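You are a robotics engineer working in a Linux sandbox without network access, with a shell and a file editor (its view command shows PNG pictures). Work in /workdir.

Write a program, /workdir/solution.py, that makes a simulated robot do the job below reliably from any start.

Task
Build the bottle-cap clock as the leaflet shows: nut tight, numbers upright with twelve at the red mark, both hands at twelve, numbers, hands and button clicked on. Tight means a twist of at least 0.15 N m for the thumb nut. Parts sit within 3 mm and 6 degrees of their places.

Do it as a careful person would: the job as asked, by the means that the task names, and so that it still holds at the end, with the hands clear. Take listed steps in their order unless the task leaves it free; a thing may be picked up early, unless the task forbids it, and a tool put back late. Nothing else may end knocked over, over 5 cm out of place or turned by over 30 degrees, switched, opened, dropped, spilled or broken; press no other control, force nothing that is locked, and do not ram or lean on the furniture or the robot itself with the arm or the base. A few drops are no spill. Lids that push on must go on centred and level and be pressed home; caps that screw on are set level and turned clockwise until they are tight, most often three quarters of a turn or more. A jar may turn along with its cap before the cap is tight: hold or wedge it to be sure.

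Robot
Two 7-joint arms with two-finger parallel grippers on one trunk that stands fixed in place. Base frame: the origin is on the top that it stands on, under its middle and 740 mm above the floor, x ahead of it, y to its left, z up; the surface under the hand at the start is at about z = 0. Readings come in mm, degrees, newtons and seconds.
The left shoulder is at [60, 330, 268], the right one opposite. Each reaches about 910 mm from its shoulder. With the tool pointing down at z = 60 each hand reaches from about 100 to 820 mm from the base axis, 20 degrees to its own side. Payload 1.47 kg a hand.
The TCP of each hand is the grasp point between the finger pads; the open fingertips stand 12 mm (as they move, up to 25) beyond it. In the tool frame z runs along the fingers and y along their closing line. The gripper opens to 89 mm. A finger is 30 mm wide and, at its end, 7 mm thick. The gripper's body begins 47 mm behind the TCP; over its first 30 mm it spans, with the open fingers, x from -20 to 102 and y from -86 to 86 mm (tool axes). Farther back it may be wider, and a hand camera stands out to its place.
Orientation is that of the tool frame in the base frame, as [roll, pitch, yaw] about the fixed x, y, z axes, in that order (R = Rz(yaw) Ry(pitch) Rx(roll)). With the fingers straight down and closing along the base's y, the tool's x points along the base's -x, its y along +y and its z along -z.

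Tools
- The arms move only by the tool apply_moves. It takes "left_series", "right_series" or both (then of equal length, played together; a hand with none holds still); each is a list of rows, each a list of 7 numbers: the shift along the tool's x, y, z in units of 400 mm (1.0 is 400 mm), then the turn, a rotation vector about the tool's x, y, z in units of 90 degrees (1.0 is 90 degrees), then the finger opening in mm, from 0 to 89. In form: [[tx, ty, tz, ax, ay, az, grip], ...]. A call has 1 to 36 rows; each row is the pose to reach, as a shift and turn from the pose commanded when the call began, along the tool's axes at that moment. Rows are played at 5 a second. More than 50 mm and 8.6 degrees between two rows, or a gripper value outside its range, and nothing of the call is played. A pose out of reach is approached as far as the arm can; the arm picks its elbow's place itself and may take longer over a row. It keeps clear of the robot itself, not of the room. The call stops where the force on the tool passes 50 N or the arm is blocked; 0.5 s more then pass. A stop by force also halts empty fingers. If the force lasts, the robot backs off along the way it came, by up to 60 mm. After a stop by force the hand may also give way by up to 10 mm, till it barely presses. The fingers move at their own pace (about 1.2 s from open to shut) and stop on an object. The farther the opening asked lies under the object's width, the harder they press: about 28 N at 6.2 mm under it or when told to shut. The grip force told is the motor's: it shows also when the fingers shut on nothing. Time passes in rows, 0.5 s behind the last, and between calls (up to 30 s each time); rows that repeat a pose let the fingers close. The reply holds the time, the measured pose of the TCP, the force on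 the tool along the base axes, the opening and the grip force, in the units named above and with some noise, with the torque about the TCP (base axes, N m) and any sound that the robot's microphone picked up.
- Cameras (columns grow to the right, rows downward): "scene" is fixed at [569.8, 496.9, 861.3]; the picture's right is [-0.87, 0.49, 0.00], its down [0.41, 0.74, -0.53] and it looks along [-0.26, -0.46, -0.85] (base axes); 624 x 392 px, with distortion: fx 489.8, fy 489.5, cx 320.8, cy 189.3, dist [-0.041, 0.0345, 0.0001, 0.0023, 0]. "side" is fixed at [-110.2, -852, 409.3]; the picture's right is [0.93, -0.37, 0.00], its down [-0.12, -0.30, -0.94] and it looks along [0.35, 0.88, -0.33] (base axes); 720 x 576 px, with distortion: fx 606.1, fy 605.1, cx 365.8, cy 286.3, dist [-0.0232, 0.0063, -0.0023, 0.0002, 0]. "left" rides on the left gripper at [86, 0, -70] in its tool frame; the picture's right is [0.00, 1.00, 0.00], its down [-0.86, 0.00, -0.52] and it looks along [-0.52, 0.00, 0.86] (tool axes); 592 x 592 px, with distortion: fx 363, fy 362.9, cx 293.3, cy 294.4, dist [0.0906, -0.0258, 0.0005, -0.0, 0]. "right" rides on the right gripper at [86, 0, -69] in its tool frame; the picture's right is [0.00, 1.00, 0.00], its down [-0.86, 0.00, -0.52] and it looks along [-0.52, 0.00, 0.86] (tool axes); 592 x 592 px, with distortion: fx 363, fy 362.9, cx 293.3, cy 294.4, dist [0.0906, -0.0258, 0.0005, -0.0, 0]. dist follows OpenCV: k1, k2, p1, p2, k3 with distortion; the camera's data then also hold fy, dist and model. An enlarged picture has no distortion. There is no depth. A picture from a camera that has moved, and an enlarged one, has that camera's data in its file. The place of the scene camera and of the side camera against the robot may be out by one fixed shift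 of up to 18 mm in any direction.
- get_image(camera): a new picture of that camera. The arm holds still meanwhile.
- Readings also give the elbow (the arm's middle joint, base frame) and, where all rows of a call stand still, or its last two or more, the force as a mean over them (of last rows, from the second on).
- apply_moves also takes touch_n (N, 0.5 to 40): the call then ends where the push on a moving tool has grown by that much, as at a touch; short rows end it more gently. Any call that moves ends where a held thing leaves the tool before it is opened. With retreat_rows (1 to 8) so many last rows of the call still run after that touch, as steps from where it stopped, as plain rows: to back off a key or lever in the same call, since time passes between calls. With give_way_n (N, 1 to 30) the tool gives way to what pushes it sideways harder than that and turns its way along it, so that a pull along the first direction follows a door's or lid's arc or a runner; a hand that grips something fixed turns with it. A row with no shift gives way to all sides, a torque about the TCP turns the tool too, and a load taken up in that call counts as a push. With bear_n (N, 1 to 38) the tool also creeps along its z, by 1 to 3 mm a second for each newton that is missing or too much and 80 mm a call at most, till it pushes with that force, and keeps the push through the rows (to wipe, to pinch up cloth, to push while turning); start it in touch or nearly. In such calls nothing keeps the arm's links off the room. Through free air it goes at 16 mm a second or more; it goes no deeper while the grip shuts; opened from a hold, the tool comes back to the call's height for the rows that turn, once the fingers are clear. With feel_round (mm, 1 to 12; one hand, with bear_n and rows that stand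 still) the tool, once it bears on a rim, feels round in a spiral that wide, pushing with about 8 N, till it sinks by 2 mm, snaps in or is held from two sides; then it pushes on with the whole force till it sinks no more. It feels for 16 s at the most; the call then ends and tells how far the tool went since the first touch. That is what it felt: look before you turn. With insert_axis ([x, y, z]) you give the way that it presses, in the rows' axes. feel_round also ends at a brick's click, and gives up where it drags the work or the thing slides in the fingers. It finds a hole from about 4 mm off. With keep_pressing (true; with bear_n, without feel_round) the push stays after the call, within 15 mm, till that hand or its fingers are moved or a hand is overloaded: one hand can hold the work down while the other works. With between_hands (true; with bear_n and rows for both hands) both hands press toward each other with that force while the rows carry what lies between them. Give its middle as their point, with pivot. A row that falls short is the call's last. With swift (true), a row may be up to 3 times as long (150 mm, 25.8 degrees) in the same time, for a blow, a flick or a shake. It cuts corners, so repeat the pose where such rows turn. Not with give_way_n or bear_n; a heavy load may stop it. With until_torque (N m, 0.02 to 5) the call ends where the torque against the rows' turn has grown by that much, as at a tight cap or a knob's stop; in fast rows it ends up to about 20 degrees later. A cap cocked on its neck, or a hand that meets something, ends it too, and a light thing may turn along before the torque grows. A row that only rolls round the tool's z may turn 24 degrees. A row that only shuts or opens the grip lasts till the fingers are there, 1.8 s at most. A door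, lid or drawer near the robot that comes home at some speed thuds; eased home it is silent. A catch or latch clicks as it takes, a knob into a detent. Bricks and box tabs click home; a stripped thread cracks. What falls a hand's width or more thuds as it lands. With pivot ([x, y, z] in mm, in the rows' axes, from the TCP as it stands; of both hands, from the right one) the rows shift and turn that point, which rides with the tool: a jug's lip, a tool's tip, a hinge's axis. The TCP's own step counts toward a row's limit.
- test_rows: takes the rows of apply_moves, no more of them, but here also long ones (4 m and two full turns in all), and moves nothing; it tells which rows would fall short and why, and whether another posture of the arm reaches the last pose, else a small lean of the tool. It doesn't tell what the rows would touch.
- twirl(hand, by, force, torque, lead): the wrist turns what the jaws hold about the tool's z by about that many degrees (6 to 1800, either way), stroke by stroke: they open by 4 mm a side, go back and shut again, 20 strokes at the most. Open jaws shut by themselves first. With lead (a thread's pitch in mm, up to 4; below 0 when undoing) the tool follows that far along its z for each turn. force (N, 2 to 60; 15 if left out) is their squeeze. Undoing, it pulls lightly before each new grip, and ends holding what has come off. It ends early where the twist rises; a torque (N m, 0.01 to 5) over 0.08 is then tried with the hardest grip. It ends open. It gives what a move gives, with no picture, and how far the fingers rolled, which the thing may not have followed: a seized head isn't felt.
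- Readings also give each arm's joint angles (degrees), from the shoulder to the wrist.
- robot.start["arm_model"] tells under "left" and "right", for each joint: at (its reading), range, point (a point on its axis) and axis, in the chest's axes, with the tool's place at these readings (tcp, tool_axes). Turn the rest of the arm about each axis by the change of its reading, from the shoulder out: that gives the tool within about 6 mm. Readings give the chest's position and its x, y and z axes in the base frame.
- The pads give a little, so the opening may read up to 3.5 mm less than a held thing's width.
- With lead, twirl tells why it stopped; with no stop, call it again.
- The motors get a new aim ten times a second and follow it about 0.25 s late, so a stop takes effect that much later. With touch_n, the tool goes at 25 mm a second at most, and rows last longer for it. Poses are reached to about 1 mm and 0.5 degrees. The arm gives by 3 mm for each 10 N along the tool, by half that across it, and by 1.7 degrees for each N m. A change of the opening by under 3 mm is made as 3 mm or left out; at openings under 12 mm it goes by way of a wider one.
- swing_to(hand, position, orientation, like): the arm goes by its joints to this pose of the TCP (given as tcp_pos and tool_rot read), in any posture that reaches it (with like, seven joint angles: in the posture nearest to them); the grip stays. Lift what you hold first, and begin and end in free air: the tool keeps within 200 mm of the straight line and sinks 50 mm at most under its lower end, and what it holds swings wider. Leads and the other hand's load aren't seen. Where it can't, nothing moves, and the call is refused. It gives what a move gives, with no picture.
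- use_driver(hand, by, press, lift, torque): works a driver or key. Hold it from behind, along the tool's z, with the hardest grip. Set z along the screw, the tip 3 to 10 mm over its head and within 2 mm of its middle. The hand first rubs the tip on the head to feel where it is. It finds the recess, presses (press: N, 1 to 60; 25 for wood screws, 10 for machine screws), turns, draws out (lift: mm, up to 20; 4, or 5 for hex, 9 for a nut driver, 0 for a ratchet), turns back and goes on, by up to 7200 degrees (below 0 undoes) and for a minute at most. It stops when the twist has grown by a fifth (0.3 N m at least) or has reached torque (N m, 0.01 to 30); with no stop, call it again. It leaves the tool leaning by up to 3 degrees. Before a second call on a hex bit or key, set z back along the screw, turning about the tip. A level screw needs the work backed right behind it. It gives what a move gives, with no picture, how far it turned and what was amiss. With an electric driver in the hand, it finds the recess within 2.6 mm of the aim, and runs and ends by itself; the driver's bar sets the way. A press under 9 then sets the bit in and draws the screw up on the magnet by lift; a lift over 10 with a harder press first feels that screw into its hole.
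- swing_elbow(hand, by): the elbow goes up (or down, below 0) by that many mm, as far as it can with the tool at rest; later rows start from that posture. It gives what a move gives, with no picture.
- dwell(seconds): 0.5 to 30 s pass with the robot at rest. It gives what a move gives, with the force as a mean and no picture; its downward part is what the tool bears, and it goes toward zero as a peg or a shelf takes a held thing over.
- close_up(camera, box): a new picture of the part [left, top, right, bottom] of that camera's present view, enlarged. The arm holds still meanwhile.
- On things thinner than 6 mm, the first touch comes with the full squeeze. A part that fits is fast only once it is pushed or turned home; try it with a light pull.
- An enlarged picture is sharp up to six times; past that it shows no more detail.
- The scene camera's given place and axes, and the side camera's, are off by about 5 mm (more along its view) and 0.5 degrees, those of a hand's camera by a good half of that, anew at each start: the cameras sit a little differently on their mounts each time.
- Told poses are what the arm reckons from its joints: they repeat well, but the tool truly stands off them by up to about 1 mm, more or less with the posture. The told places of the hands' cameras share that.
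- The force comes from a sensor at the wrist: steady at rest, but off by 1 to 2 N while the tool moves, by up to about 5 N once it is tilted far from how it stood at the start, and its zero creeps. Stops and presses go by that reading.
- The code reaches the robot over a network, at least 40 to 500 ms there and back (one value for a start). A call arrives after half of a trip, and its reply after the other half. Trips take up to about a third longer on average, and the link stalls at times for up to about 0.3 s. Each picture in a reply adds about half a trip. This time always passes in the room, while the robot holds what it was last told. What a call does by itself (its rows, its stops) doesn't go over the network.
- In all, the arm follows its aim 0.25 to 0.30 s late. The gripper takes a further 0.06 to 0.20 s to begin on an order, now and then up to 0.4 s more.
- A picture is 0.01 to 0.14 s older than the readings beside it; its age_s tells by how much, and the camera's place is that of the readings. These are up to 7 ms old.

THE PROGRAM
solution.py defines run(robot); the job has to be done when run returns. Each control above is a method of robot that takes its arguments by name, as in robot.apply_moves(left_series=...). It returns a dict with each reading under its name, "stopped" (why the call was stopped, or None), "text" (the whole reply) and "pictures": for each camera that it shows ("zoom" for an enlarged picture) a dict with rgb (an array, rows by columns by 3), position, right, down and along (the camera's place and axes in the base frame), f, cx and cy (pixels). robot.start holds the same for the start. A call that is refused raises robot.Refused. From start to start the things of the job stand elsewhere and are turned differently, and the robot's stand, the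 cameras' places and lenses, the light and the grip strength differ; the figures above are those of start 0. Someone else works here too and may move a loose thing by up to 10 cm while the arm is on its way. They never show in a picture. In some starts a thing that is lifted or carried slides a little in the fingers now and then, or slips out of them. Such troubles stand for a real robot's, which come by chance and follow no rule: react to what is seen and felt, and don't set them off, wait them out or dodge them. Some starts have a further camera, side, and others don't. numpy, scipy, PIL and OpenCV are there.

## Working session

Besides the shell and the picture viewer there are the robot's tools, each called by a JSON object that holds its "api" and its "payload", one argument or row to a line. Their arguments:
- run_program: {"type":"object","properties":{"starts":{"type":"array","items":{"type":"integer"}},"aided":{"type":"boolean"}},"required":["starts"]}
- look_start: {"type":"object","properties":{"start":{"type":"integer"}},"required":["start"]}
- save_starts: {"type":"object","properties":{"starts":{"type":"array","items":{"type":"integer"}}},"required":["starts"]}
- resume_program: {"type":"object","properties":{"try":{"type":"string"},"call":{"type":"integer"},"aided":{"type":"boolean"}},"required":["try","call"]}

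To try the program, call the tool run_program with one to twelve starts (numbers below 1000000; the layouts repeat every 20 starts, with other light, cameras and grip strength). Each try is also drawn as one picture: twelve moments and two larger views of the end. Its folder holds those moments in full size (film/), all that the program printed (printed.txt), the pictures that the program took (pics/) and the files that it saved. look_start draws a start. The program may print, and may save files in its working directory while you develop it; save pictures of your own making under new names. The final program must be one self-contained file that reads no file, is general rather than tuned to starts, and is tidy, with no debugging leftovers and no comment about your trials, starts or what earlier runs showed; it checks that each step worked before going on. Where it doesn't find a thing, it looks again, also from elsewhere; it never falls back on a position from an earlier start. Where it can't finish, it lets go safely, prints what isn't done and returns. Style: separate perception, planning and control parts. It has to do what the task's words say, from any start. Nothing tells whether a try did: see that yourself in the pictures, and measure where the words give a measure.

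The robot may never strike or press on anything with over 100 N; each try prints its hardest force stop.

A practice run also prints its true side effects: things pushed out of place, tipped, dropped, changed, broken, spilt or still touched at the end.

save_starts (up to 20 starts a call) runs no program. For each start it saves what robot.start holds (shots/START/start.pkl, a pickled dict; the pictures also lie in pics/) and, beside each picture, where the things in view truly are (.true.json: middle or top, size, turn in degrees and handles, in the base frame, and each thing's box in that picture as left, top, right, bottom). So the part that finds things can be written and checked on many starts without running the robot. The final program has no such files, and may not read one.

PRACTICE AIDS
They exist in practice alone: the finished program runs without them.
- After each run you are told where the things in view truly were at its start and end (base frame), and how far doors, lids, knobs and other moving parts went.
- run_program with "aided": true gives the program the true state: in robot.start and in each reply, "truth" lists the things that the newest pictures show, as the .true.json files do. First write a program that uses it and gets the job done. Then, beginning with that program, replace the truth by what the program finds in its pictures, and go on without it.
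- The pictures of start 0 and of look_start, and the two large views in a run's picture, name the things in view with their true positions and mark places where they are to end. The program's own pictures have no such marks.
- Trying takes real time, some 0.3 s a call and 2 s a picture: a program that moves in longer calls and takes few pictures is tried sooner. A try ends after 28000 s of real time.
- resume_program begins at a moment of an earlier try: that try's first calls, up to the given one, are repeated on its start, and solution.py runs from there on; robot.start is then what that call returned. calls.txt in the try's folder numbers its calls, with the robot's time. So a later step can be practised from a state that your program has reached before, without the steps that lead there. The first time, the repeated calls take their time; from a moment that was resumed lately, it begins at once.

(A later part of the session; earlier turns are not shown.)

```bash
cd /workdir && cat src/p7*
```

```text
# ---------------------------------------------------------------------------
# Control: taking a part up, carrying it and putting it down
# ---------------------------------------------------------------------------

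SQUEEZE, STRADDLE = 8.0, 9.5
TOUCH, CLICK_FORCE = 3.5, 32.0
NUDGES = [np.zeros(3)] * 2 + [radius * heading(angle) for radius, first in ((0.7, 0), (1.5, 45))
                              for angle in range(first, 360, 90)]


def way_out(tool):
    """The direction nearest to up in which open fingers pass by what is between them."""
    return unit(UP - tool[:3, 1] * tool[2, 1])


class Handler(Crew):
    def __init__(self, robot):
        super().__init__(robot)
        self.setbacks = 0

    def plan(self, part, targets, most_effort):
        """The best plan that an arm can follow, or None; its arm is set to work.

        For every second setback of the present step one plan is passed over.
        """
        source = self.bench.poses[part]
        source = shift(z=-min(carry(source, part.corners)[:, 2].min(), 0)) @ source
        refused, chosen = [], []
        for plan in plan_moves(self.chains, part, source, targets, self.bench.obstacles(part), most_effort):
            ends = source @ plan.grasp, plan.target @ plan.grasp
            if all(chain is not plan.chain or wrists_apart(end, tool) for chain, tool in refused for end in ends):
                self.use(plan.chain)
                out_of_reach = [(plan.chain, end) for end in ends if self.arm.way_to(shift(z=HOVER) @ end) is None]
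                refused += out_of_reach
                chosen += [] if out_of_reach else [plan]
                if len(chosen) > self.setbacks // 2 or len(refused) > 10:
                    break
        if not chosen:
            return None
        self.use(chosen[-1].chain)
        self.calibrate()
        return chosen[-1]

    def take(self, part, plan):
        """Goes over the part, makes sure that it is still there, grips it and lifts it."""
        arm, bench = self.arm, self.bench
        source = bench.poses[part]
        out = way_out(source @ plan.grasp)
        arm.opening = plan.grip.width + plan.room
        arm.travel(frame(out * (2 * HOVER if part is DIAL else HOVER)) @ source @ plan.grasp, self.obstacles())
        spread = (2, 2, 0.3, 0, 0, 3) if tilt_of(source) < 1 else (1, 1, 1, 1, 1, 1)
        seen = self.see(part, source, spread)
        if seen is None:
            self.forget(part, source)
            raise Trouble(f"the {part.name} is no longer where it was")
        grasp = seen @ plan.grasp
        bench.poses[part] = seen
        arm.move(frame(out * min(plan.grip.band[1] + 8, 20)) @ grasp)
        blocked = arm.feel_to(grasp, TOUCH, pace=1.5 if plan.grip.graze else 3) > 1.5 + plan.grip.graze
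        self.forget(part, seen)
        if blocked:
            raise Trouble(f"the fingers met something on their way to the {part.name}")
        aside = bench.way_off_robot(part, seen)
        arm.load, self.clicked = Load(part, plan.grip.width, inverse(arm.tool) @ seen, frame(aside) @ seen), False
        arm.set_fingers(plan.grip.width - SQUEEZE)
        self.check_grip()
        arm.back_off(out * LIFT + aside, pace=8)

    def check_grip(self):
        arm = self.arm
        part = arm.load.part
        self.last_seen[part] = arm.tool @ arm.load.hold
        if not arm.is_holding():
            arm.load = None
            raise Trouble(f"the {part.name} is not in the fingers; they read {arm.width} mm")

    def check_load(self):
        """Measures how the part sits in the fingers."""
        arm, load = self.arm, self.arm.load
        self.check_grip()
        guess = arm.tool @ load.hold
        view = arm.look(carry(guess, load.part.middle), 1.15 * load.part.size + 16)
        pose, shown = pose_in_fingers(view, load.part, guess, carry(arm.tool, (0, 0, fingertip(arm.width) - 3)))
        if shown < WELL_SEEN:
            raise Trouble(f"the {load.part.name} does not sit in the fingers as it was taken")
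        load.hold = inverse(arm.tool) @ pose

    def bring(self, pose):
        """Carries the load to this pose of its own."""
        self.arm.travel(pose @ inverse(self.arm.load.hold), self.obstacles())
        self.check_load()

    def release(self):
        """Opens the fingers a little; the part is taken to stay where it is."""
        arm, load = self.arm, self.arm.load
        self.bench.poses[load.part] = arm.tool @ load.hold
        arm.load = None
        arm.set_fingers(max(load.width, arm.width) + RELEASE_ROOM)

    def withdraw(self, by=HOVER):
        self.arm.move(frame(way_out(self.arm.aim) * by) @ self.arm.aim, pace=15)

    def set_down(self, pose):
        """From above, lowers the load to a pose or until it touches, and leaves it there."""
        arm, part = self.arm, self.arm.load.part
        arm.feel_to(pose @ inverse(arm.load.hold), TOUCH)
        self.release()
        self.forget(part, pose)
        self.withdraw()

    def put_aside(self, part, point):
        """Sets a part down on the bare table near a point, more upright than it lay if need be; tells whether it could."""
        bench = self.bench
        spots = bench.free_spots(part, point)
        plans = (self.plan(part, resting_targets(part, spots, *way), 5)
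                 for way in ways_to_rest(part, tilt_of(bench.poses[part])))
        plan = next(filter(None, plans), None)
        if plan:
            self.take(part, plan)
            self.bring(shift(z=20) @ plan.target)
            self.set_down(plan.target)
            self.relocate(part, shift(z=-carry(plan.target, part.corners)[:, 2].min()) @ plan.target)
        return plan is not None

    def relocate(self, part, pose):
        """Finds a part that has been left at about this pose."""
        self.forget(part, pose)
        if not self.locate(part, carry(pose, part.middle)):
            self.search(part)

    def make_room(self, part):
        """For a part that no grasp gets at, takes a loose neighbour away, or else draws the part into the open."""
        bench = self.bench
        point = carry(bench.poses[part], part.shape.solids[0].corners.mean(axis=0))
        gaps = {other: min(solid.distance(point) for solid in bench.solids(other))
                for other in (NUT, *CAPS, *HANDS, BUTTON) if other in bench.poses and other not in (part, *bench.fitted)}
        if not any(gaps[other] < part.width / 2 + 15 and self.put_aside(other, point) for other in sorted(gaps, key=gaps.get)):
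            self.drag(part)

    def drag(self, part):
        """Rests the shut fingers on a part and draws it along."""
        pose = self.bench.poses[part]
        drags = plan_drags(self.chains, part, pose, self.bench.obstacles(part))
        for chain, tool, way in itertools.islice(drags, 8 * self.setbacks, 8 * self.setbacks + 8):
            self.use(chain)
            self.calibrate()
            arm = self.arm
            arm.opening = 0.0
            if arm.reach_any([shift(z=20) @ tool], self.obstacles()):
                self.forget(part, pose)
                arm.feel_to(shift(z=-5) @ tool, TOUCH, pace=2)
                arm.bear(shift(z=-1.5) @ arm.aim, 1.0)
                arm.feel_to(frame(way) @ arm.aim, 12)
                arm.back_off(HOVER * UP)
                return self.relocate(part, frame(way) @ pose)
        self.forget(part, pose)
        raise Trouble(f"the fingers cannot get at the {part.name}")

    def insert(self, part, spin):
        """Lowers the load into its seat, turned by spin; where it catches, tries again a little aside."""
        arm, seat = self.arm, SEATS[part]
        self.bring(shift(z=seat.mouth + 4 + part.size / 8) @ self.bench.seat(part) @ spin)
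        if part is not DIAL:
            self.check_base()
        for nudge in NUDGES:
            goal = frame(nudge) @ self.bench.seat(part) @ spin @ inverse(arm.load.hold)
            arm.move(shift(z=seat.mouth + 2) @ goal, pace=5)
            arm.feel_to(shift(z=seat.drop - 0.5) @ goal, seat.push, pace=1.5)
            self.check_grip()
            if arm.tool[2, 3] - goal[2, 3] < seat.slack:
                return
            arm.move(shift(z=seat.mouth + 4) @ goal, pace=5)
            self.check_load()
        raise Trouble(f"the {part.name} catches above its seat")

    def upright_grasp(self, part, pose):
        """The tool's pose, straight down and turned as little as may be, for a part in its seat.

        On a cap the fingers close toward the shaft, where there are no neighbours.
        """
        seat = self.bench.seat(part)
        step = 180 if part.period == 360 else part.period
        yaw = yaw_of(seat) + bearing(peg_place(part.number)) + 90 if part.number else yaw_of(pose @ part.grips[0].holds[0])
        yaw += step * round(wrap(yaw_of(self.arm.aim) - yaw) / step)
        return pointing_down((*seat[:2, 3], pose[2, 3] + (0 if part.number else 1.5) + fingertip(part.width)), yaw)

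    def reach_round(self, part, pose):
        """Puts the open fingers on both sides of a part in its seat."""
        arm, grasp = self.arm, self.upright_grasp(part, pose)
        arm.opening = part.width + GRASP_ROOM
        distance, angle = gap_between(arm.aim, grasp)
        if distance > 4 or angle > 10:
            self.come_over(shift(z=15) @ grasp)
        if arm.feel_to(grasp, TOUCH) > 2:
            raise Trouble(f"the fingers met something beside the {part.name}")

    def come_over(self, tool):
        """Goes to a pose over the board; from near by it only rises first."""
        arm = self.arm
        if length(place_of(arm.aim) - place_of(tool)) > 60 or gap_between(arm.aim, tool)[1] > 45:
            arm.travel(tool, self.obstacles())
        else:
            self.withdraw(max(tool[2, 3] - arm.aim[2, 3], 0))
            arm.move(tool, pace=15)

    def touch_top(self, part):
        """Brings the fingertips down on the top of a part in its seat.

        On a hand they stand on both sides of the shaft, and leave the blade in view.
        """
        arm, bench = self.arm, self.bench
        opening, yaw = (STRADDLE, yaw_of(bench.poses[part])) if part in HANDS else (0, yaw_of(arm.aim))
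        tool = pointing_down(place_of(bench.seat(part)) + UP * (part.corners[:, 2].max() + fingertip(opening)), yaw)
        self.come_over(shift(z=7) @ tool)
        arm.set_fingers(opening)
        if arm.feel_to(shift(z=-1) @ tool, TOUCH, pace=1.5) > 5:
            raise Trouble(f"the {part.name} stands too high to be pressed home")

    def press_home(self, part):
        """From a touch, presses on the top of a part and lifts the fingers off it."""
        arm = self.arm
        arm.press(CLICK_FORCE)
        arm.play([shift(z=4) @ arm.aim])
        arm.set_fingers(part.width + GRASP_ROOM)
        self.withdraw(4)

    def put_back(self):
        """Sets the load down where it came from, or else as it hangs on the bare table."""
        arm, load = self.arm, self.arm.load
        hanging = frame(rotation=(arm.tool @ load.hold)[:3, :3])
        hanging = shift(z=-carry(hanging, load.part.corners)[:, 2].min()) @ hanging
        for pose in [load.source] + [frame(spot) @ hanging for spot in self.bench.free_spots(load.part, place_of(arm.tool))]:
            if arm.reach_any([shift(z=HOVER) @ pose @ inverse(load.hold)], self.obstacles()):
                return self.set_down(pose)
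        raise Trouble(f"the {arm.side} arm finds no place for the {load.part.name}")

    def let_go(self):
        """Frees the working arm: puts its load back where it came from and rises."""
        arm = self.arm
        arm.wait()
        arm.reckon()
        if arm.load and not arm.is_holding():
            self.forget(arm.load.part, arm.tool @ arm.load.hold)
            arm.load = None
        if arm.load and self.clicked:
            self.release()
        if arm.load:
            arm.back_off(way_out(arm.aim) * max(20, 100 - arm.aim[2, 3]))
            self.put_back()
        elif arm.aim[2, 3] < 130:
            arm.set_fingers(arm.width + RELEASE_ROOM)
            arm.back_off(way_out(arm.aim) * 50)
        self.freshen()
```

```bash
cd /workdir && cat src/p8* && cat src/p5*
```

```text
# ---------------------------------------------------------------------------
# The job: the steps of the leaflet
# ---------------------------------------------------------------------------

LEAFLET = [MOVEMENT, DIAL, WASHER, NUT, *CAPS, HOUR_HAND, MINUTE_HAND, BUTTON]
NUT_TORQUE = 0.25
TRIES = 8


class Builder(Handler):
    def __init__(self, robot):
        super().__init__(robot)
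        self.shaft_seen_by = None

    def steps(self):
        yield self.get_bearings
        for part in LEAFLET:
            if part is WASHER:
                yield self.take_stock
            yield functools.partial(self.fit, part)
        yield self.look_over

    def carry_out(self, step):
        """Does a step; after a setback the arm lets go and begins the step anew."""
        self.clicked = False
        for self.setbacks in range(TRIES):
            try:
                if self.setbacks:
                    self.let_go()
                return step()
            except Missing:
                raise
            except (Trouble, self.arm.robot.Refused) as trouble:
                print(f"Setback: {trouble}.")
        raise Trouble(f"a step failed {TRIES} times")

    def fit(self, part):
        """Gets a part from wherever it is into its seat and makes it fast."""
        bench = self.bench
        if part not in bench.poses or (part is DIAL and part not in self.last_seen):
            self.search(part)
            self.last_seen[part] = bench.poses[part]
        if not self.sits(part):
            self.insert(part, self.fetch(part))
            if part is NUT and (inverse(bench.seat(NUT)) @ self.arm.tool @ self.arm.load.hold)[2, 3] < 2.5:
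                self.reject_nut()
            if part is BUTTON:
                self.arm.press(12)
            self.release()
        if part is NUT:
            self.tighten()
        elif part in (*CAPS, *HANDS, BUTTON):
            self.click(part)
        self.confirm(part)
        bench.fitted.append(part)
        if part in (MOVEMENT, DIAL, NUT):
            self.shaft_seen_by = None

    def offset(self, part):
        """How far a part is from its seat: aside, above, tilted and turned."""
        pose = inverse(self.bench.seat(part)) @ self.bench.poses[part]
        return length(pose[:2, 3]), pose[2, 3], tilt_of(pose), wrap(yaw_of(pose), part.period)

    def sits(self, part):
        """Whether the part lies in its seat, if not yet fast; the movement and the board must not ride on a rim."""
        aside, above, tilt, turned = self.offset(part)
        if part in (MOVEMENT, DIAL):
            return aside < 2.5 and abs(above + math.radians(tilt) * part.size / 2) < 2.3 and abs(turned) < 4
        return aside < 2.5 and -2.5 < above < SEATS[part].slack + 1.5 and tilt < 12 and (abs(turned) < 20 or part not in CAPS)

    def fetch(self, part):
        """Takes the part so that it can go into its seat, and tells by what it is to be turned there.

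        A part that lies awry, or out of reach of such a grasp, is first set down on the bare table.
        """
        bench = self.bench
        for _ in range(8):
            source, seat = bench.poses[part], bench.seat(part)
            upright = tilt_of(source) < 5 or part in (WASHER, DIAL)
            plan = upright and self.plan(part, fixed_targets(part, seat), 3.5)
            if plan:
                if part not in (MOVEMENT, *CAPS) and self.shaft_seen_by is not self.arm:
                    self.measure_shaft()
                    self.shaft_seen_by = self.arm
                self.take(part, plan)
                return turn(z=yaw_of(inverse(seat) @ plan.target))
            if not self.put_aside(part, place_of((source + seat) / 2 if upright else source)):
                self.make_room(part)
        raise Trouble(f"the {part.name} does not come to lie upright")

    def see_seated(self, part, spread):
        """Measures a part in its seat from where the camera stands; None if it doesn't show."""
        bench = self.bench
        pose = self.see_on_shaft(part) if part in HANDS else self.see(part, bench.poses[part], spread)
        if pose is not None:
            bench.poses[part] = pose
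        return pose

    def inspect(self, part, spread):
        """Measures a part in its seat from where the camera stands, or else from other sides."""
        guess = self.bench.poses[part]
        near = length(place_of(self.arm.tool) - place_of(guess)) < 130 + part.size / 2
        steep = unit(place_of(self.arm.tool @ self.arm.mount) - place_of(guess))[2] > 0.5
        if near and steep and self.see_seated(part, spread) is not None:
            return
        self.withdraw(25 * near)
        for _ in self.visit(carry(guess, part.middle), CLOSE_HEIGHT + part.size / 2, (-60, 60)):
            if self.see_seated(part, spread) is not None:
                return
        self.forget(part, guess)
        raise Trouble(f"the {part.name} does not show in its seat")

    def over_seat(self, part, height):
        """The part's pose, set level and centred at a height over its seat."""
        return shift(z=height) @ self.bench.seat(part) @ turn(z=self.offset(part)[3])

    def tighten(self):
        """Screws the nut down until the wrist feels that it is tight."""
        arm, bench = self.arm, self.bench
        idle = 0
        for _ in range(8):
            height = self.offset(NUT)[1]
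            self.reach_round(NUT, self.over_seat(NUT, max(height, 0)))
            idle += height < 1.5
            if idle > 2:
                self.take_nut_off()
            start = arm.tool[2, 3]
            tight = arm.screw(1800, NUT_TORQUE)
            bench.poses[NUT] = self.over_seat(NUT, max(height + arm.tool[2, 3] - start, 0))
            if tight:
                self.withdraw()
                self.freshen()
                return
            self.inspect(NUT, (0.3, 0.3, 3, 1, 1, 10))
        raise Trouble("the nut does not become tight")

    def take_nut_off(self):
        """Grips a nut that spins freely on the washer, so that it is set aside and then turned over."""
        arm, bench = self.arm, self.bench
        pose = bench.poses.pop(NUT)
        spot = bench.free_spots(NUT, place_of(pose), 1)[0]
        arm.load = Load(NUT, NUT.width, inverse(arm.tool) @ pose, frame(spot, pose[:3, :3]))
        arm.set_fingers(NUT.width - SQUEEZE)
        self.reject_nut()

    def reject_nut(self):
        """The thread only bites with the nut the right way up."""
        load = self.arm.load
        load.hold, load.source = NUT.turned_over(load.hold), NUT.turned_over(load.source)
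        raise Trouble("the nut does not catch the thread this way up")

    def aim(self, part):
        """Brings a part in its seat down to its catch; a cap is also twisted until its number stands upright."""
        arm, bench = self.arm, self.bench
        for _ in range(5):
            self.inspect(part, (0.7, 0.7, 3, 4, 4, 6))
            if not self.sits(part):
                raise Trouble(f"the {part.name} does not sit in its place")
            _, above, _, turned = self.offset(part)
            if self.clicked or (above < 3.5 and (abs(turned) < 2.5 or part in HANDS)):
                return
            pose = self.over_seat(part, above)
            self.reach_round(part, pose)
            grasp = inverse(pose) @ arm.aim
            arm.set_fingers(part.width - SQUEEZE)
            arm.move(pose @ turn(z=-turned) @ grasp, pace=2)
            arm.feel_to(bench.seat(part) @ grasp, TOUCH, pace=1.5)
            bench.poses[part] = arm.tool @ inverse(grasp)
            arm.set_fingers(part.width + GRASP_ROOM)
        raise Trouble(f"the {part.name} does not settle in its seat")

    def set_to_twelve(self, hand):
        """Turns a hand with the fingertips that rest on it; left loose, it would swing off again."""
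        arm, seat = self.arm, self.bench.seat(hand)
        arm.move(shift(z=-1.5) @ arm.aim)
        for _ in range(6):
            if self.see_seated(hand, None) is None:
                raise Trouble(f"the {hand.name} does not show under the fingers")
            turned = self.offset(hand)[3]
            if abs(turned) < 1.2 or self.clicked:
                return
            arm.move(seat @ turn(z=-turned) @ inverse(seat) @ arm.aim)
        raise Trouble(f"the {hand.name} does not follow the fingers")

    def click(self, part):
        """Makes sure that a part points the right way and presses it home, unless it has clicked already."""
        if part is not BUTTON:
            self.aim(part)
        if not self.clicked:
            self.touch_top(part)
            if part in HANDS:
                self.set_to_twelve(part)
            self.press_home(part)
        if not self.clicked:
            raise Trouble(f"the {part.name} does not click")

    def confirm(self, part):
        """Checks by a picture that the part is where it belongs."""
        arm, bench = self.arm, self.bench
        if arm.aim[2, 3] < 150:
            self.withdraw(max(SEATS[part].mouth, 20) if part is not DIAL else 70)
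        if part in (MOVEMENT, DIAL, *CAPS):
            self.inspect(part, (1.5, 1.5, 1, 1, 1, 3))
        else:
            self.go_look(place_of(bench.poses[part]), CLOSE_HEIGHT)
            self.check_base()
            bench.poses[part] = self.over_seat(part, 0)
            self.inspect(part, (0.3, 0.3, 3, 2, 2, 10))
        aside, above, tilt, turned = self.offset(part)
        if not self.sits(part) or abs(above) > 2.5 or tilt > 6 or (abs(turned) > 5.5 and part.period == 360):
            raise Trouble(f"the {part.name} is {aside:.1f} mm aside, {above:.1f} mm high and turned by {turned:.0f} degrees")

    def look_over(self):
        """Checks in one last view that all the parts are still in place."""
        bench = self.bench
        self.go_look(carry(bench.poses[DIAL], DIAL.middle), 130)
        self.check_base()
        view = self.arm.look(carry(bench.poses[DIAL], DIAL.middle), 220)
        for part in (*CAPS, *HANDS, BUTTON):
            if refine([view], part, bench.poses[part], (1, 1, 0.3, 0, 0, 2), 1, bench.obstacles(part))[1] < 0.3:
                print(f"The {part.name} does not show clearly in the last view.")

    def stand_clear(self):
        for arm in self.arms.values():
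            self.park(arm)


def run(robot):
    builder = Builder(robot)
    try:
        for step in builder.steps():
            builder.carry_out(step)
        closing = [builder.stand_clear]
    except Trouble as trouble:
        print(f"Giving up: {trouble}.")
        closing = [builder.let_go, builder.stand_clear]
    for action in closing:
        try:
            action()
        except (Trouble, robot.Refused) as trouble:
            print(f"While clearing the hands: {trouble}.")
    undone = [part.name for part in LEAFLET if part not in builder.bench.fitted]
    print(f"Not fitted: {', '.join(undone)}." if undone else "The clock is built.")


# ---------------------------------------------------------------------------
# Control: one arm with its fingers and its camera
# ---------------------------------------------------------------------------

STIFFNESS = 3.3  # N at most for each mm that the arm is told to go beyond a touch
THREAD_PITCH = 1.0


class Arm:
    def __init__(self, robot, side):
        self.robot, self.side = robot, side
        self.chain = Chain(robot.start, side)
        self.lens = Lens()
        self.load, self.clicked = None, False
        self.note(robot.start)
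        self.reckon()
        self.opening = min(self.width, 89.0)
        self.camera = robot.start["pictures"][side]
        self.mount = inverse(self.tool) @ told_pose(self.camera)

    def note(self, reply):
        rotation = Rotation.from_euler("xyz", reply[f"{self.side}_tool_rot"], degrees=True)
        self.tool = frame(reply[f"{self.side}_tcp_pos"], rotation.as_matrix())
        self.angles = np.array(reply[f"{self.side}_joint angles"])
        self.force = np.array(reply[f"{self.side}_contact_force"])
        self.width = reply[f"{self.side}_gripper_width"]
        self.reply = reply
        self.listen(reply)

    def listen(self, reply):
        self.clicked |= bool(re.search(r"heard.*(snap|click)", reply["text"]))

    def reckon(self, aim=None):
        """Keeps track of the commanded pose, from which rows count; the tool strays about it a little."""
        self.readings = 1 if aim is None else min(self.readings + 1, 6)
        self.aim = self.tool if aim is None else aim @ motion(six_of(inverse(aim) @ self.tool) / self.readings)

    def rows(self, poses):
        """The rows that lead through the poses; their turns run on past half a circle."""
        rows, before = [], np.zeros(3)
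        for pose in poses:
            six = six_of(inverse(self.aim) @ pose)
            before = min((six[3:] - extra * unit(six[3:]) for extra in (0, 360)), key=lambda way: length(way - before))
            rows.append([*map(float, six[:3] / 400), *map(float, before / 90), self.opening])
        return {f"{self.side}_series": rows}

    def play(self, poses, pace=40.0, rest=0, **options):
        """Moves through the poses, pace mm a row at most; tells why it was stopped, if it was."""
        steps = subdivide([self.aim, *poses], pace)
        steps += steps[-1:] * rest
        while steps:
            count = 1
            while count < min(len(steps), 36) and gap_between(self.aim, steps[count])[1] < 165:
                count += 1
            start, end = self.aim, steps[count - 1]
            self.note(self.robot.apply_moves(**self.rows(steps[:count]), **options))
            if self.reply["stopped"] and "touch_n" in options:
                way = unit(place_of(end) - place_of(start))
                self.aim = frame(place_of(start) + way * (way @ (place_of(self.tool) - place_of(start))), end[:3, :3])
            elif self.reply["stopped"] or "bear_n" in options or gap_between(self.tool, end)[0] > 2:
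                self.reckon()
            elif gap_between(start, end)[0] > 10:
                self.reckon(end)
            else:
                self.aim = end
            if self.reply["stopped"]:
                return self.reply["stopped"]
            steps = steps[count:]
        return None

    def rehearse(self, poses):
        """What the robot says of a way through the poses, without moving."""
        reply = self.robot.test_rows(**self.rows(poses[::math.ceil(len(poses) / 30)] + poses[-1:]))
        self.listen(reply)
        return reply["text"]

    def follow(self, way, pace=40.0):
        """Moves along a way that should be free; tells whether the arm got to its end."""
        stopped = self.play(way, pace, rest=1)
        if stopped:
            raise Trouble(f"the {self.side} arm was {stopped.split(';')[0]}")
        distance, angle = gap_between(self.tool, way[-1])
        return distance < 4 and angle < 4

    def move(self, pose, pace=40.0):
        if not self.follow([pose], pace):
            raise Trouble(f"the {self.side} arm fell short of its goal")

    def back_off(self, way, pace=15.0):
        """Shifts the tool; where the robot stands in its own way, the wrist unwinds or a load also moves aside."""
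        sense = np.sign(self.chain.polar(self.tool, self.angles)[5])
        asides = [far * heading(angle) for far in (15, 40) for angle in (0, 45, -45, 90, -90)] if self.load else []
        goals = [frame(way + aside) @ self.aim for aside in (0, *asides)]
        goals += [goals[0] @ turn(z=sense * unwinding) for unwinding in (10, 25, 50, 90)]
        goal = next((goal for goal in goals if "fall short" not in self.rehearse(subdivide([self.aim, goal], pace))), goals[0])
        self.move(goal, pace)

    def feel_to(self, pose, push=3.0, pace=3.0):
        """Moves gently toward a pose until something pushes back; tells how many mm are left."""
        way = unit(place_of(pose) - place_of(self.aim))
        self.play([pose], pace, touch_n=push)
        return float(way @ (place_of(pose) - place_of(self.tool)))

    def press(self, force):
        """From a touch, pushes down harder and harder until it clicks or has this force, and eases off again."""
        touch, unloaded = self.aim, self.force[2]
        for _ in range(6):
            missing = force - (self.force[2] - unloaded)
            if self.clicked or missing < 2:
                break
            self.bear(shift(z=-min(missing, 15) / STIFFNESS - 0.5) @ self.aim, 1.0)
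        self.bear(shift(z=-0.5) @ touch, 3.0)

    def bear(self, pose, pace):
        """Commands a pose against something that holds the tool back."""
        self.note(self.robot.apply_moves(**self.rows(subdivide([self.aim, pose], pace) + [pose] * 2)))
        self.aim = pose
        if self.reply["stopped"]:
            self.reckon()
            if self.load or "left the tool" not in self.reply["stopped"]:
                raise Trouble(f"a press was {self.reply['stopped'].split(';')[0]}")

    def screw(self, by, torque):
        """Turns what stands between the jaws, following its thread; tells whether it became tight."""
        self.note(self.robot.twirl(hand=self.side, by=by, force=15, torque=torque, lead=math.copysign(THREAD_PITCH, by)))
        self.opening = self.width
        tight = "rose to the torque" in (self.reply["stopped"] or "")
        self.reckon()
        return tight

    def way_to(self, goal, obstacles=()):
        """A clear way to the goal that the arm can follow, or None."""
        cloud = hand_cloud(round(self.width if self.load else max(self.width, self.opening)))
        if self.load:
            cloud += part_cloud(self.load.part).moved(self.load.hold)
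        ways = routes(self.chain, self.aim, self.angles, goal, cloud, obstacles, low=bool(self.load) and self.load.part is not DIAL)
        for way in itertools.islice(ways, 6):
            verdict = self.rehearse(way)
            if "fall short" not in verdict:
                return way
            if "no clear posture reaches the last pose" in verdict:
                break
        return None

    def reach_any(self, goals, obstacles):
        """Goes to the first of the goals that the arm can get to; tells whether there was one."""
        ways = (self.way_to(goal, obstacles) for goal in goals)
        return any(way and self.follow(way) for way in ways)

    def travel(self, goal, obstacles):
        if not self.reach_any([goal, goal], obstacles):
            raise Trouble(f"the {self.side} arm found no clear way")

    def swing(self, goal):
        """Goes by the joints, through free air, and ends with the elbow up."""
        angles = self.chain.solve(goal)
        if angles is None:
            raise Trouble(f"a pose is out of the {self.side} arm's reach")
        orientation = Rotation.from_matrix(goal[:3, :3]).as_euler("xyz", degrees=True)
        self.note(self.robot.swing_to(hand=self.side, position=place_of(goal).tolist(),
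                                      orientation=orientation.tolist(), like=angles.tolist()))
        self.wait()
        self.reckon()

    def is_holding(self):
        return -4 < self.width - self.load.width < 2

    def wait(self, seconds=0.5):
        self.note(self.robot.dwell(seconds=seconds))

    def set_fingers(self, opening):
        self.opening = float(np.clip(opening, 0, 89))
        self.play([self.aim], rest=1)

    def look(self, point=None, size=None):
        """A view of a field size mm wide around a point, or of all that the camera sees."""
        rows, columns = self.camera["rgb"].shape[:2]
        window = [0, 0, columns, rows]
        if point is not None:
            seen = carry(inverse(self.tool @ self.mount @ self.lens.offset), point)
            flat = seen[:2] / max(seen[2], 1.0)
            flat *= 1 + self.camera["dist"][0] * min(flat @ flat, 1.0)
            half = np.clip(self.camera["f"] * size / 2 / max(seen[2], 1.0), columns / 12, min(rows, columns) / 2)
            middle = np.clip(flat * self.camera["f"] + (self.camera["cx"], self.camera["cy"]),
                             half, (columns - half, rows - half))
            window = [*(middle - half), *(middle + half)]
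        reply = self.robot.close_up(camera=self.side, box=[float(edge) for edge in window])
        self.listen(reply)
        return View(reply["pictures"]["zoom"], self.lens, self.tool, finger_solids(self.width))


@dataclass
class Load:
    """A part in the fingers, its width there, its pose in the tool's frame, and where it came from."""
    part: Part
    width: float
    hold: np.ndarray
    source: np.ndarray


def subdivide(poses, pace, sweep=8.0):
    """The poses after the first, with steps between them of at most pace mm and sweep degrees."""
    steps = []
    for before, after in zip(poses, poses[1:]):
        six = six_of(inverse(before) @ after)
        count = max(1, math.ceil(max(length(six[:3]) / pace, length(six[3:]) / sweep)))
        steps += [before @ motion(six * k / count) for k in range(1, count + 1)]
    return steps
```

```bash
cd /workdir && cat src/p6*
```

```text
# ---------------------------------------------------------------------------
# Control: two arms that take turns, and looking for things with them
# ---------------------------------------------------------------------------

# Rounds of views from high above: the arm, and its camera's x and y.
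SURVEYS = ((("left", 300, 370), ("left", 300, 30), ("right", 300, -400)),
           (("right", 370, -520), ("right", 380, -200), ("left", 380, 120), ("left", 350, 420)))
SURVEY_HEIGHT, WIDE_HEIGHT, CLOSE_HEIGHT = 520.0, 290.0, 75.0
LOOSE_PARTS = (WASHER, NUT, HOUR_HAND, MINUTE_HAND, BUTTON)


class Crew:
    """Both arms; one works at a time while the other keeps out of its way."""

    def __init__(self, robot):
        self.arms = {side: Arm(robot, side) for side in ("left", "right")}
        self.bench = Bench([arm.chain for arm in self.arms.values()])
        self.arm = self.arms["left"]
        self.calibrated_on = {}
        self.overviews = []
        self.last_seen = {}

    @property
    def chains(self):
        return [self.arm.chain] + [arm.chain for arm in self.arms.values() if arm is not self.arm]

    @property
    def clicked(self):
        """Whether a click was heard since this was last unset."""
        return any(arm.clicked for arm in self.arms.values())

    @clicked.setter
    def clicked(self, value):
        for arm in self.arms.values():
            arm.clicked = value

    def use(self, chain):
        for arm in self.arms.values():
            if arm.chain is chain:
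                self.arm = arm
            else:
                self.park(arm)

    def use_for(self, *points):
        """Sets to work the arm that reaches the points best, with its camera calibrated."""
        def effort(chain):
            tools = [pointing_down(point, bearing(point - chain.foot)) for point in points]
            return sum(strain(chain, tool) for tool in tools) + 0.6 * (chain is not self.arm.chain)

        self.use(min(self.chains, key=effort))
        self.calibrate()

    def park(self, arm):
        goal = parking_pose(arm.chain, self.bench)
        if gap_between(arm.tool, goal)[0] > 30:
            self.rise(arm)
            arm.swing(goal)

    def rise(self, arm):
        """Lifts the tool into free air."""
        azimuth, radius, z, *_, roll = arm.chain.polar(arm.tool, arm.angles)
        stands = (azimuth, np.clip(radius, 270, 430)), (np.clip(azimuth, -45, 45), 300), (0, 350)
        goals = [arm.chain.from_polar((*stand, 260, 0, 0, roll)) for stand in stands]
        if z < 220 and not arm.reach_any(goals, self.obstacles()):
            raise Trouble(f"the {arm.side} arm found no clear way up")

    def freshen(self):
        """Brings the arm back into its usual posture, elbow up."""
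        self.rise(self.arm)
        azimuth, radius, z, *_ = self.arm.chain.polar(self.arm.tool)
        self.arm.swing(self.arm.chain.from_polar((azimuth, np.clip(radius, 270, 400), max(z, 280), 0, 0, 0)))

    def obstacles(self):
        return self.bench.obstacles()

    def visit(self, point, height, rolls):
        """Takes the camera to a vantage near each roll in turn, beginning at the nearer end."""
        arm, obstacles = self.arm, self.obstacles()
        arm.opening = max(arm.opening, 89.0 if height > 150 else 60.0)
        now = arm.chain.polar(arm.tool, arm.angles)[5]
        visited = []
        for roll in sorted(rolls, reverse=abs(max(rolls) - now) < abs(min(rolls) - now)):
            if arm.reach_any(itertools.islice(vantages(arm, point, height, roll, visited, obstacles), 8), obstacles):
                visited.append(arm.tool)
                yield arm

    def look_from(self, point, height, rolls, size=None):
        """Views of a point from as many sides as there are rolls, or from two at least."""
        views = [arm.look(point if size else None, size) for arm in self.visit(point, height, rolls)]
        if len(views) < min(len(rolls), 2):
            raise Trouble(f"the {self.arm.side} arm has no vantage of {np.round(point)}")
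        return views

    def go_look(self, point, height, roll=0):
        """Takes the camera to one vantage of a point."""
        if not any(self.visit(point, height, (roll,))):
            raise Trouble(f"the {self.arm.side} arm has no vantage of {np.round(point)}")

    def survey(self, stands):
        """Views of the whole table from high above."""
        views = []
        for side, x, y in stands:
            self.use(self.arms[side].chain)
            self.rise(self.arm)
            self.arm.swing(overhead_pose(self.arm, (x, min(y, self.bench.ends[1] - 25), SURVEY_HEIGHT)))
            self.arm.set_fingers(89)
            if not self.arm.lens.cast.any():
                self.arm.lens.learn_cast(self.arm.look())
            views.append(self.arm.look())
        return views

    def get_bearings(self):
        """Finds the large things, the papers and the movement."""
        bench, views = self.bench, []
        for stands in SURVEYS:
            views += self.survey(stands)
            bench.set_ends(*table_ends(views))
            for thing in (CRADLE, DIAL, TRAY, STRIP):
                taken = [bench.solids(other)[0] for other in bench.poses]
                pose = bench.poses.get(thing, find_large(views, thing, RISER_TOP * (thing is DIAL), taken))
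                if pose is not None:
                    bench.poses[thing] = pose
            missing = [thing.name for thing in (CRADLE, DIAL, TRAY, STRIP) if thing not in bench.poses]
            if not missing:
                break
        else:
            raise Trouble(f"not found: {', '.join(missing)}")
        bench.poses[DIAL] = facing_right_way(views, DIAL, bench.poses[DIAL])
        bench.stands = [RISER.moved(shift(z=-RISER_TOP) @ bench.poses[DIAL])]
        for chain, other in itertools.permutations(self.chains):
            chain.neighbour = other.solids(parking_pose(other, bench))
        self.add_overviews(views)

    def add_overviews(self, views):
        """Learns from wide views where the papers stand and where the table is bare."""
        self.overviews += views
        self.bench.papers = find_papers(self.overviews, self.bench.stands[:1] + self.bench.solids(DIAL)[:1])
        grid = map_grid((150, 560))
        roomy = bare_table(self.overviews, grid) > 45
        self.bench.bare_spots = list(grid[::5, ::5][roomy[::5, ::5]])

    def calibrate(self):
        """Measures how the working arm's camera sits, on the cradle or on the board once that lies there."""
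        arm, bench = self.arm, self.bench
        thing = DIAL if DIAL in bench.fitted else CRADLE
        if self.calibrated_on.get(arm.side) is thing:
            return
        guess = level(bench.poses[thing])
        guess[2, 3] = CRADLE_SEAT * (thing is DIAL)
        point = carry(guess, thing.middle)
        views = [view for height, rolls in ((215, (0,)), (100, (-120, -40, 40, 120)))
                 for view in self.look_from(point, height, rolls, 1.15 * thing.size)]
        others = [solid for part in bench.fitted if part is not thing for solid in bench.solids(part)]
        own_poses = [find_near(view, thing, guess) for view in views]
        pose = calibrate(views, thing.shape, guess, own_poses, others)
        pose = facing_right_way(views, thing, pose)
        if agreement(views, thing.shape, pose, None, others) < 0.45:
            raise Trouble(f"the {arm.side} camera does not show the {thing.name} as expected")
        bench.move(thing, pose)
        self.calibrated_on[arm.side] = thing

    def see(self, part, guess, spread):
        """The part's pose near the guess, from where the camera stands; None if it isn't there."""
        point = carry(guess, part.middle)
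        view = self.arm.look(point, 1.15 * part.size + 16)
        pose, shown = pose_about(view, part, guess, spread, self.bench.near(point, part))
        return pose if shown > WELL_SEEN + 0.1 * (part in HANDS) else None

    def see_on_shaft(self, hand):
        """The pose of a hand on the shaft, from where the camera stands; None if it isn't there."""
        seat = self.bench.seat(hand)
        view = self.arm.look(place_of(seat), 2 * hand.size)
        pose, shown = hand_on_shaft(view, hand, seat, self.bench.near(place_of(seat), hand))
        return pose if shown > FULLY_SEEN else None

    def check_base(self):
        """Measures anew the cradle, or the board once that lies on it, from where the camera stands."""
        arm, bench = self.arm, self.bench
        thing = DIAL if DIAL in bench.fitted else CRADLE
        others = [solid for part in bench.fitted if part is not thing for solid in bench.solids(part)]
        if arm.load:
            others += [solid.moved(arm.tool @ arm.load.hold) for solid in arm.load.part.shape.solids]
        view = arm.look(carry(bench.poses[thing], thing.middle), 1.05 * thing.size)
        pose = fit([view], thing.shape, bench.poses[thing], (2, 2, 0.5, 0.1, 0.1, 0.7), (3, 2, 1.4, 1, 0.6), None, others)
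        if agreement([view], thing.shape, pose, None, others) < 0.4:
            raise Trouble(f"the {thing.name} does not show where it was")
        bench.move(thing, pose)

    def measure_shaft(self):
        """Measures where the movement's shaft stands."""
        bench = self.bench
        views = self.look_from(carry(bench.poses[MOVEMENT], (0, 0, 42)), 65, (-45, 45), 60)
        self.check_base()
        others = [solid for part in bench.fitted if part is not MOVEMENT for solid in bench.solids(part)]
        pose = fit(views, SHAFT, bench.poses[MOVEMENT], (2, 2, 0.5, 0, 0, 0), (2, 1.5, 1, 0.6, 0.4, 0.3), None, others)
        if agreement(views, SHAFT, pose, None, others) < 0.35:
            raise Trouble("the shaft does not show in the middle of the board")
        bench.poses[MOVEMENT] = pose

    def wide_views(self, point, enlarged=False):
        """A wide view around a point, if an arm gets there, and four enlarged parts of it if asked for."""
        self.use_for(point)
        tiles = [(point + (x, y, 30), 150) for x, y in itertools.product((-50, 50), repeat=2) if enlarged]
        return [arm.look(*tile) for arm in self.visit(point, WIDE_HEIGHT, (0,)) for tile in [(), *tiles]]

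    def take_stock(self):
        """Finds the loose parts about the strip and reads the caps on the tray."""
        bench = self.bench
        views = self.wide_views(place_of(bench.poses[STRIP]) + (30, 0, 0))
        for view in views:
            bench.poses[STRIP] = level(find_near(view, STRIP, bench.poses[STRIP], held=True))
        self.add_overviews(views)
        self.read_caps()
        for part in LOOSE_PARTS:
            self.find_in(views, part)
        if WASHER in bench.poses:
            x, y, z = place_of(bench.poses[WASHER])
            bench.stands += [turned_body([(radius, 0), (radius, max(z + top, 1))], 12, (x, y))
                             for radius, top in ((8.5, -1), (3.5, 7))]

    def read_caps(self):
        """Measures the tray, wherever it has got to, and reads the caps on its posts."""
        bench = self.bench
        point = carry(bench.poses[TRAY], (0, 0, 25))
        self.use_for(point)
        unread = [cap for cap in CAPS if cap not in bench.fitted]
        for arm in self.visit(point, 210, (-90, 90)):
            view = arm.look(point, 280)
            bench.move(TRAY, level(find_near(view, TRAY, bench.poses[TRAY], held=True)))
            read = read_tray(view, bench.poses[TRAY])
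            bench.poses.update({cap: read[cap] for cap in unread if cap in read})
            unread = [cap for cap in unread if cap not in read]
            if not unread:
                break

    def find_in(self, views, part, most_looks=3):
        """Takes close looks at what the wide views show of the part's paint; tells whether that was the part."""
        if part is DIAL:
            return self.find_board(views)
        blobs = [blob for view in views for blob in blobs_of(view, part, self.bench.lookalikes(part), 12)]
        tried = []
        for merit, view, pixel in sorted(blobs, key=lambda blob: -blob[0]):
            point = self.on_surface(view, pixel, part)
            on_table = self.bench.ends[0] < point[1] < self.bench.ends[1]
            if merit > 0.1 and on_table and len(tried) < most_looks and all(length(point - other) > 25 for other in tried):
                tried.append(point)
                if self.locate(part, point):
                    return True
        return False

    def on_surface(self, view, pixel, part):
        """The point just above whatever lies under a pixel."""
        points = np.array([view.at_height(pixel, z) for z in range(70, 0, -2)])
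        gaps = np.min([solid.distance(points) for solid in self.bench.obstacles(part)], axis=0)
        return points[np.argmax((gaps < 4) | (points[:, 2] < 5))]

    def locate(self, part, point):
        """Measures from three sides how a part lies near the point; tells whether it is there.

        The nut looks the same from both ends; its top is taken to be where it was last.
        """
        bench = self.bench
        self.use_for(point, place_of(bench.poses[CRADLE]))
        views = [arm.look(point, 1.3 * part.size + 55) for arm in self.visit(point, CLOSE_HEIGHT + part.size / 2, (-90, 0, 90))]
        others = bench.near(point - 5 * UP, part)
        pose = pose_near(views, part, point, bench.lookalikes(part), others) if len(views) > 1 else None
        if pose is None:
            return False
        top = self.last_seen[part][:3, 2] if part is NUT and part in self.last_seen else UP
        if part in (WASHER, NUT) and pose[:3, 2] @ top < 0:
            pose = part.turned_over(pose)
        if tilt_of(pose) < 4:
            pose = refine(views, part, level(pose), (1, 1, 1, 0, 0, 2), 1, others)[0]
        bench.poses[part] = pose
        if bench.lies_on(TRAY, point):
            self.check_tray(views, point)
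        return True

    def check_tray(self, views, point):
        """Measures the posts and the caps about a point of the tray in close views."""
        bench = self.bench
        others = bench.near(point * (1, 1, 0), TRAY)
        pose = fit(views, POSTS, bench.poses[TRAY], (1.5, 1.5, 0, 0, 0, 0.3), (2, 1.4, 1, 0.6), None, others)
        if agreement(views, POSTS, pose, None, others) > 0.4:
            bench.poses[TRAY] = pose
        for cap in CAPS:
            if cap in bench.poses and length(place_of(bench.poses[cap]) - point) < 55:
                pose, shown = refine(views, cap, bench.poses[cap], (1.5, 1.5, 1, 3, 3, 5), 2, bench.near(point, cap))
                if shown > FULLY_SEEN:
                    bench.poses[cap] = pose

    def find_board(self, views):
        guess = find_large(views, DIAL, RISER_TOP)
        if guess is None:
            return False
        point = carry(guess, DIAL.middle)
        self.use_for(point, place_of(self.bench.poses[CRADLE]))
        views = self.look_from(point, 210, (-60, 60), 330)
        pose = fit(views, DIAL.shape, find_near(views[-1], DIAL, guess), (5, 5, 15, 5, 5, 3), (6, 4, 3, 2, 1.4, 1, 0.6))
        if agreement(views, DIAL.shape, pose) < WELL_SEEN:
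            return False
        self.bench.poses[DIAL] = facing_right_way(views, DIAL, level(pose) if tilt_of(pose) < 1 else pose)
        return True

    def forget(self, part, pose):
        """Notes that a part has to be looked for, and where to begin."""
        self.bench.poses.pop(part, None)
        self.last_seen[part] = pose

    def search(self, part):
        """Looks for a part where it was last seen, then where it may have got to, then everywhere."""
        bench = self.bench
        bench.poses.pop(part, None)
        if part in CAPS:
            self.read_caps()
        if part in bench.poses or (part not in self.last_seen and self.find_in(self.overviews, part, 1)):
            return
        for pose in [self.last_seen.get(part, self.arm.tool)] + [bench.poses[thing] for thing in (CRADLE, STRIP, TRAY)]:
            if self.find_in(self.wide_views(place_of(pose) * (1, 1, 0), enlarged=part is WASHER), part):
                return
        for stands in SURVEYS:
            if self.find_in(self.survey(stands), part):
                return
        raise Missing(f"the {part.name} is nowhere to be seen")
```

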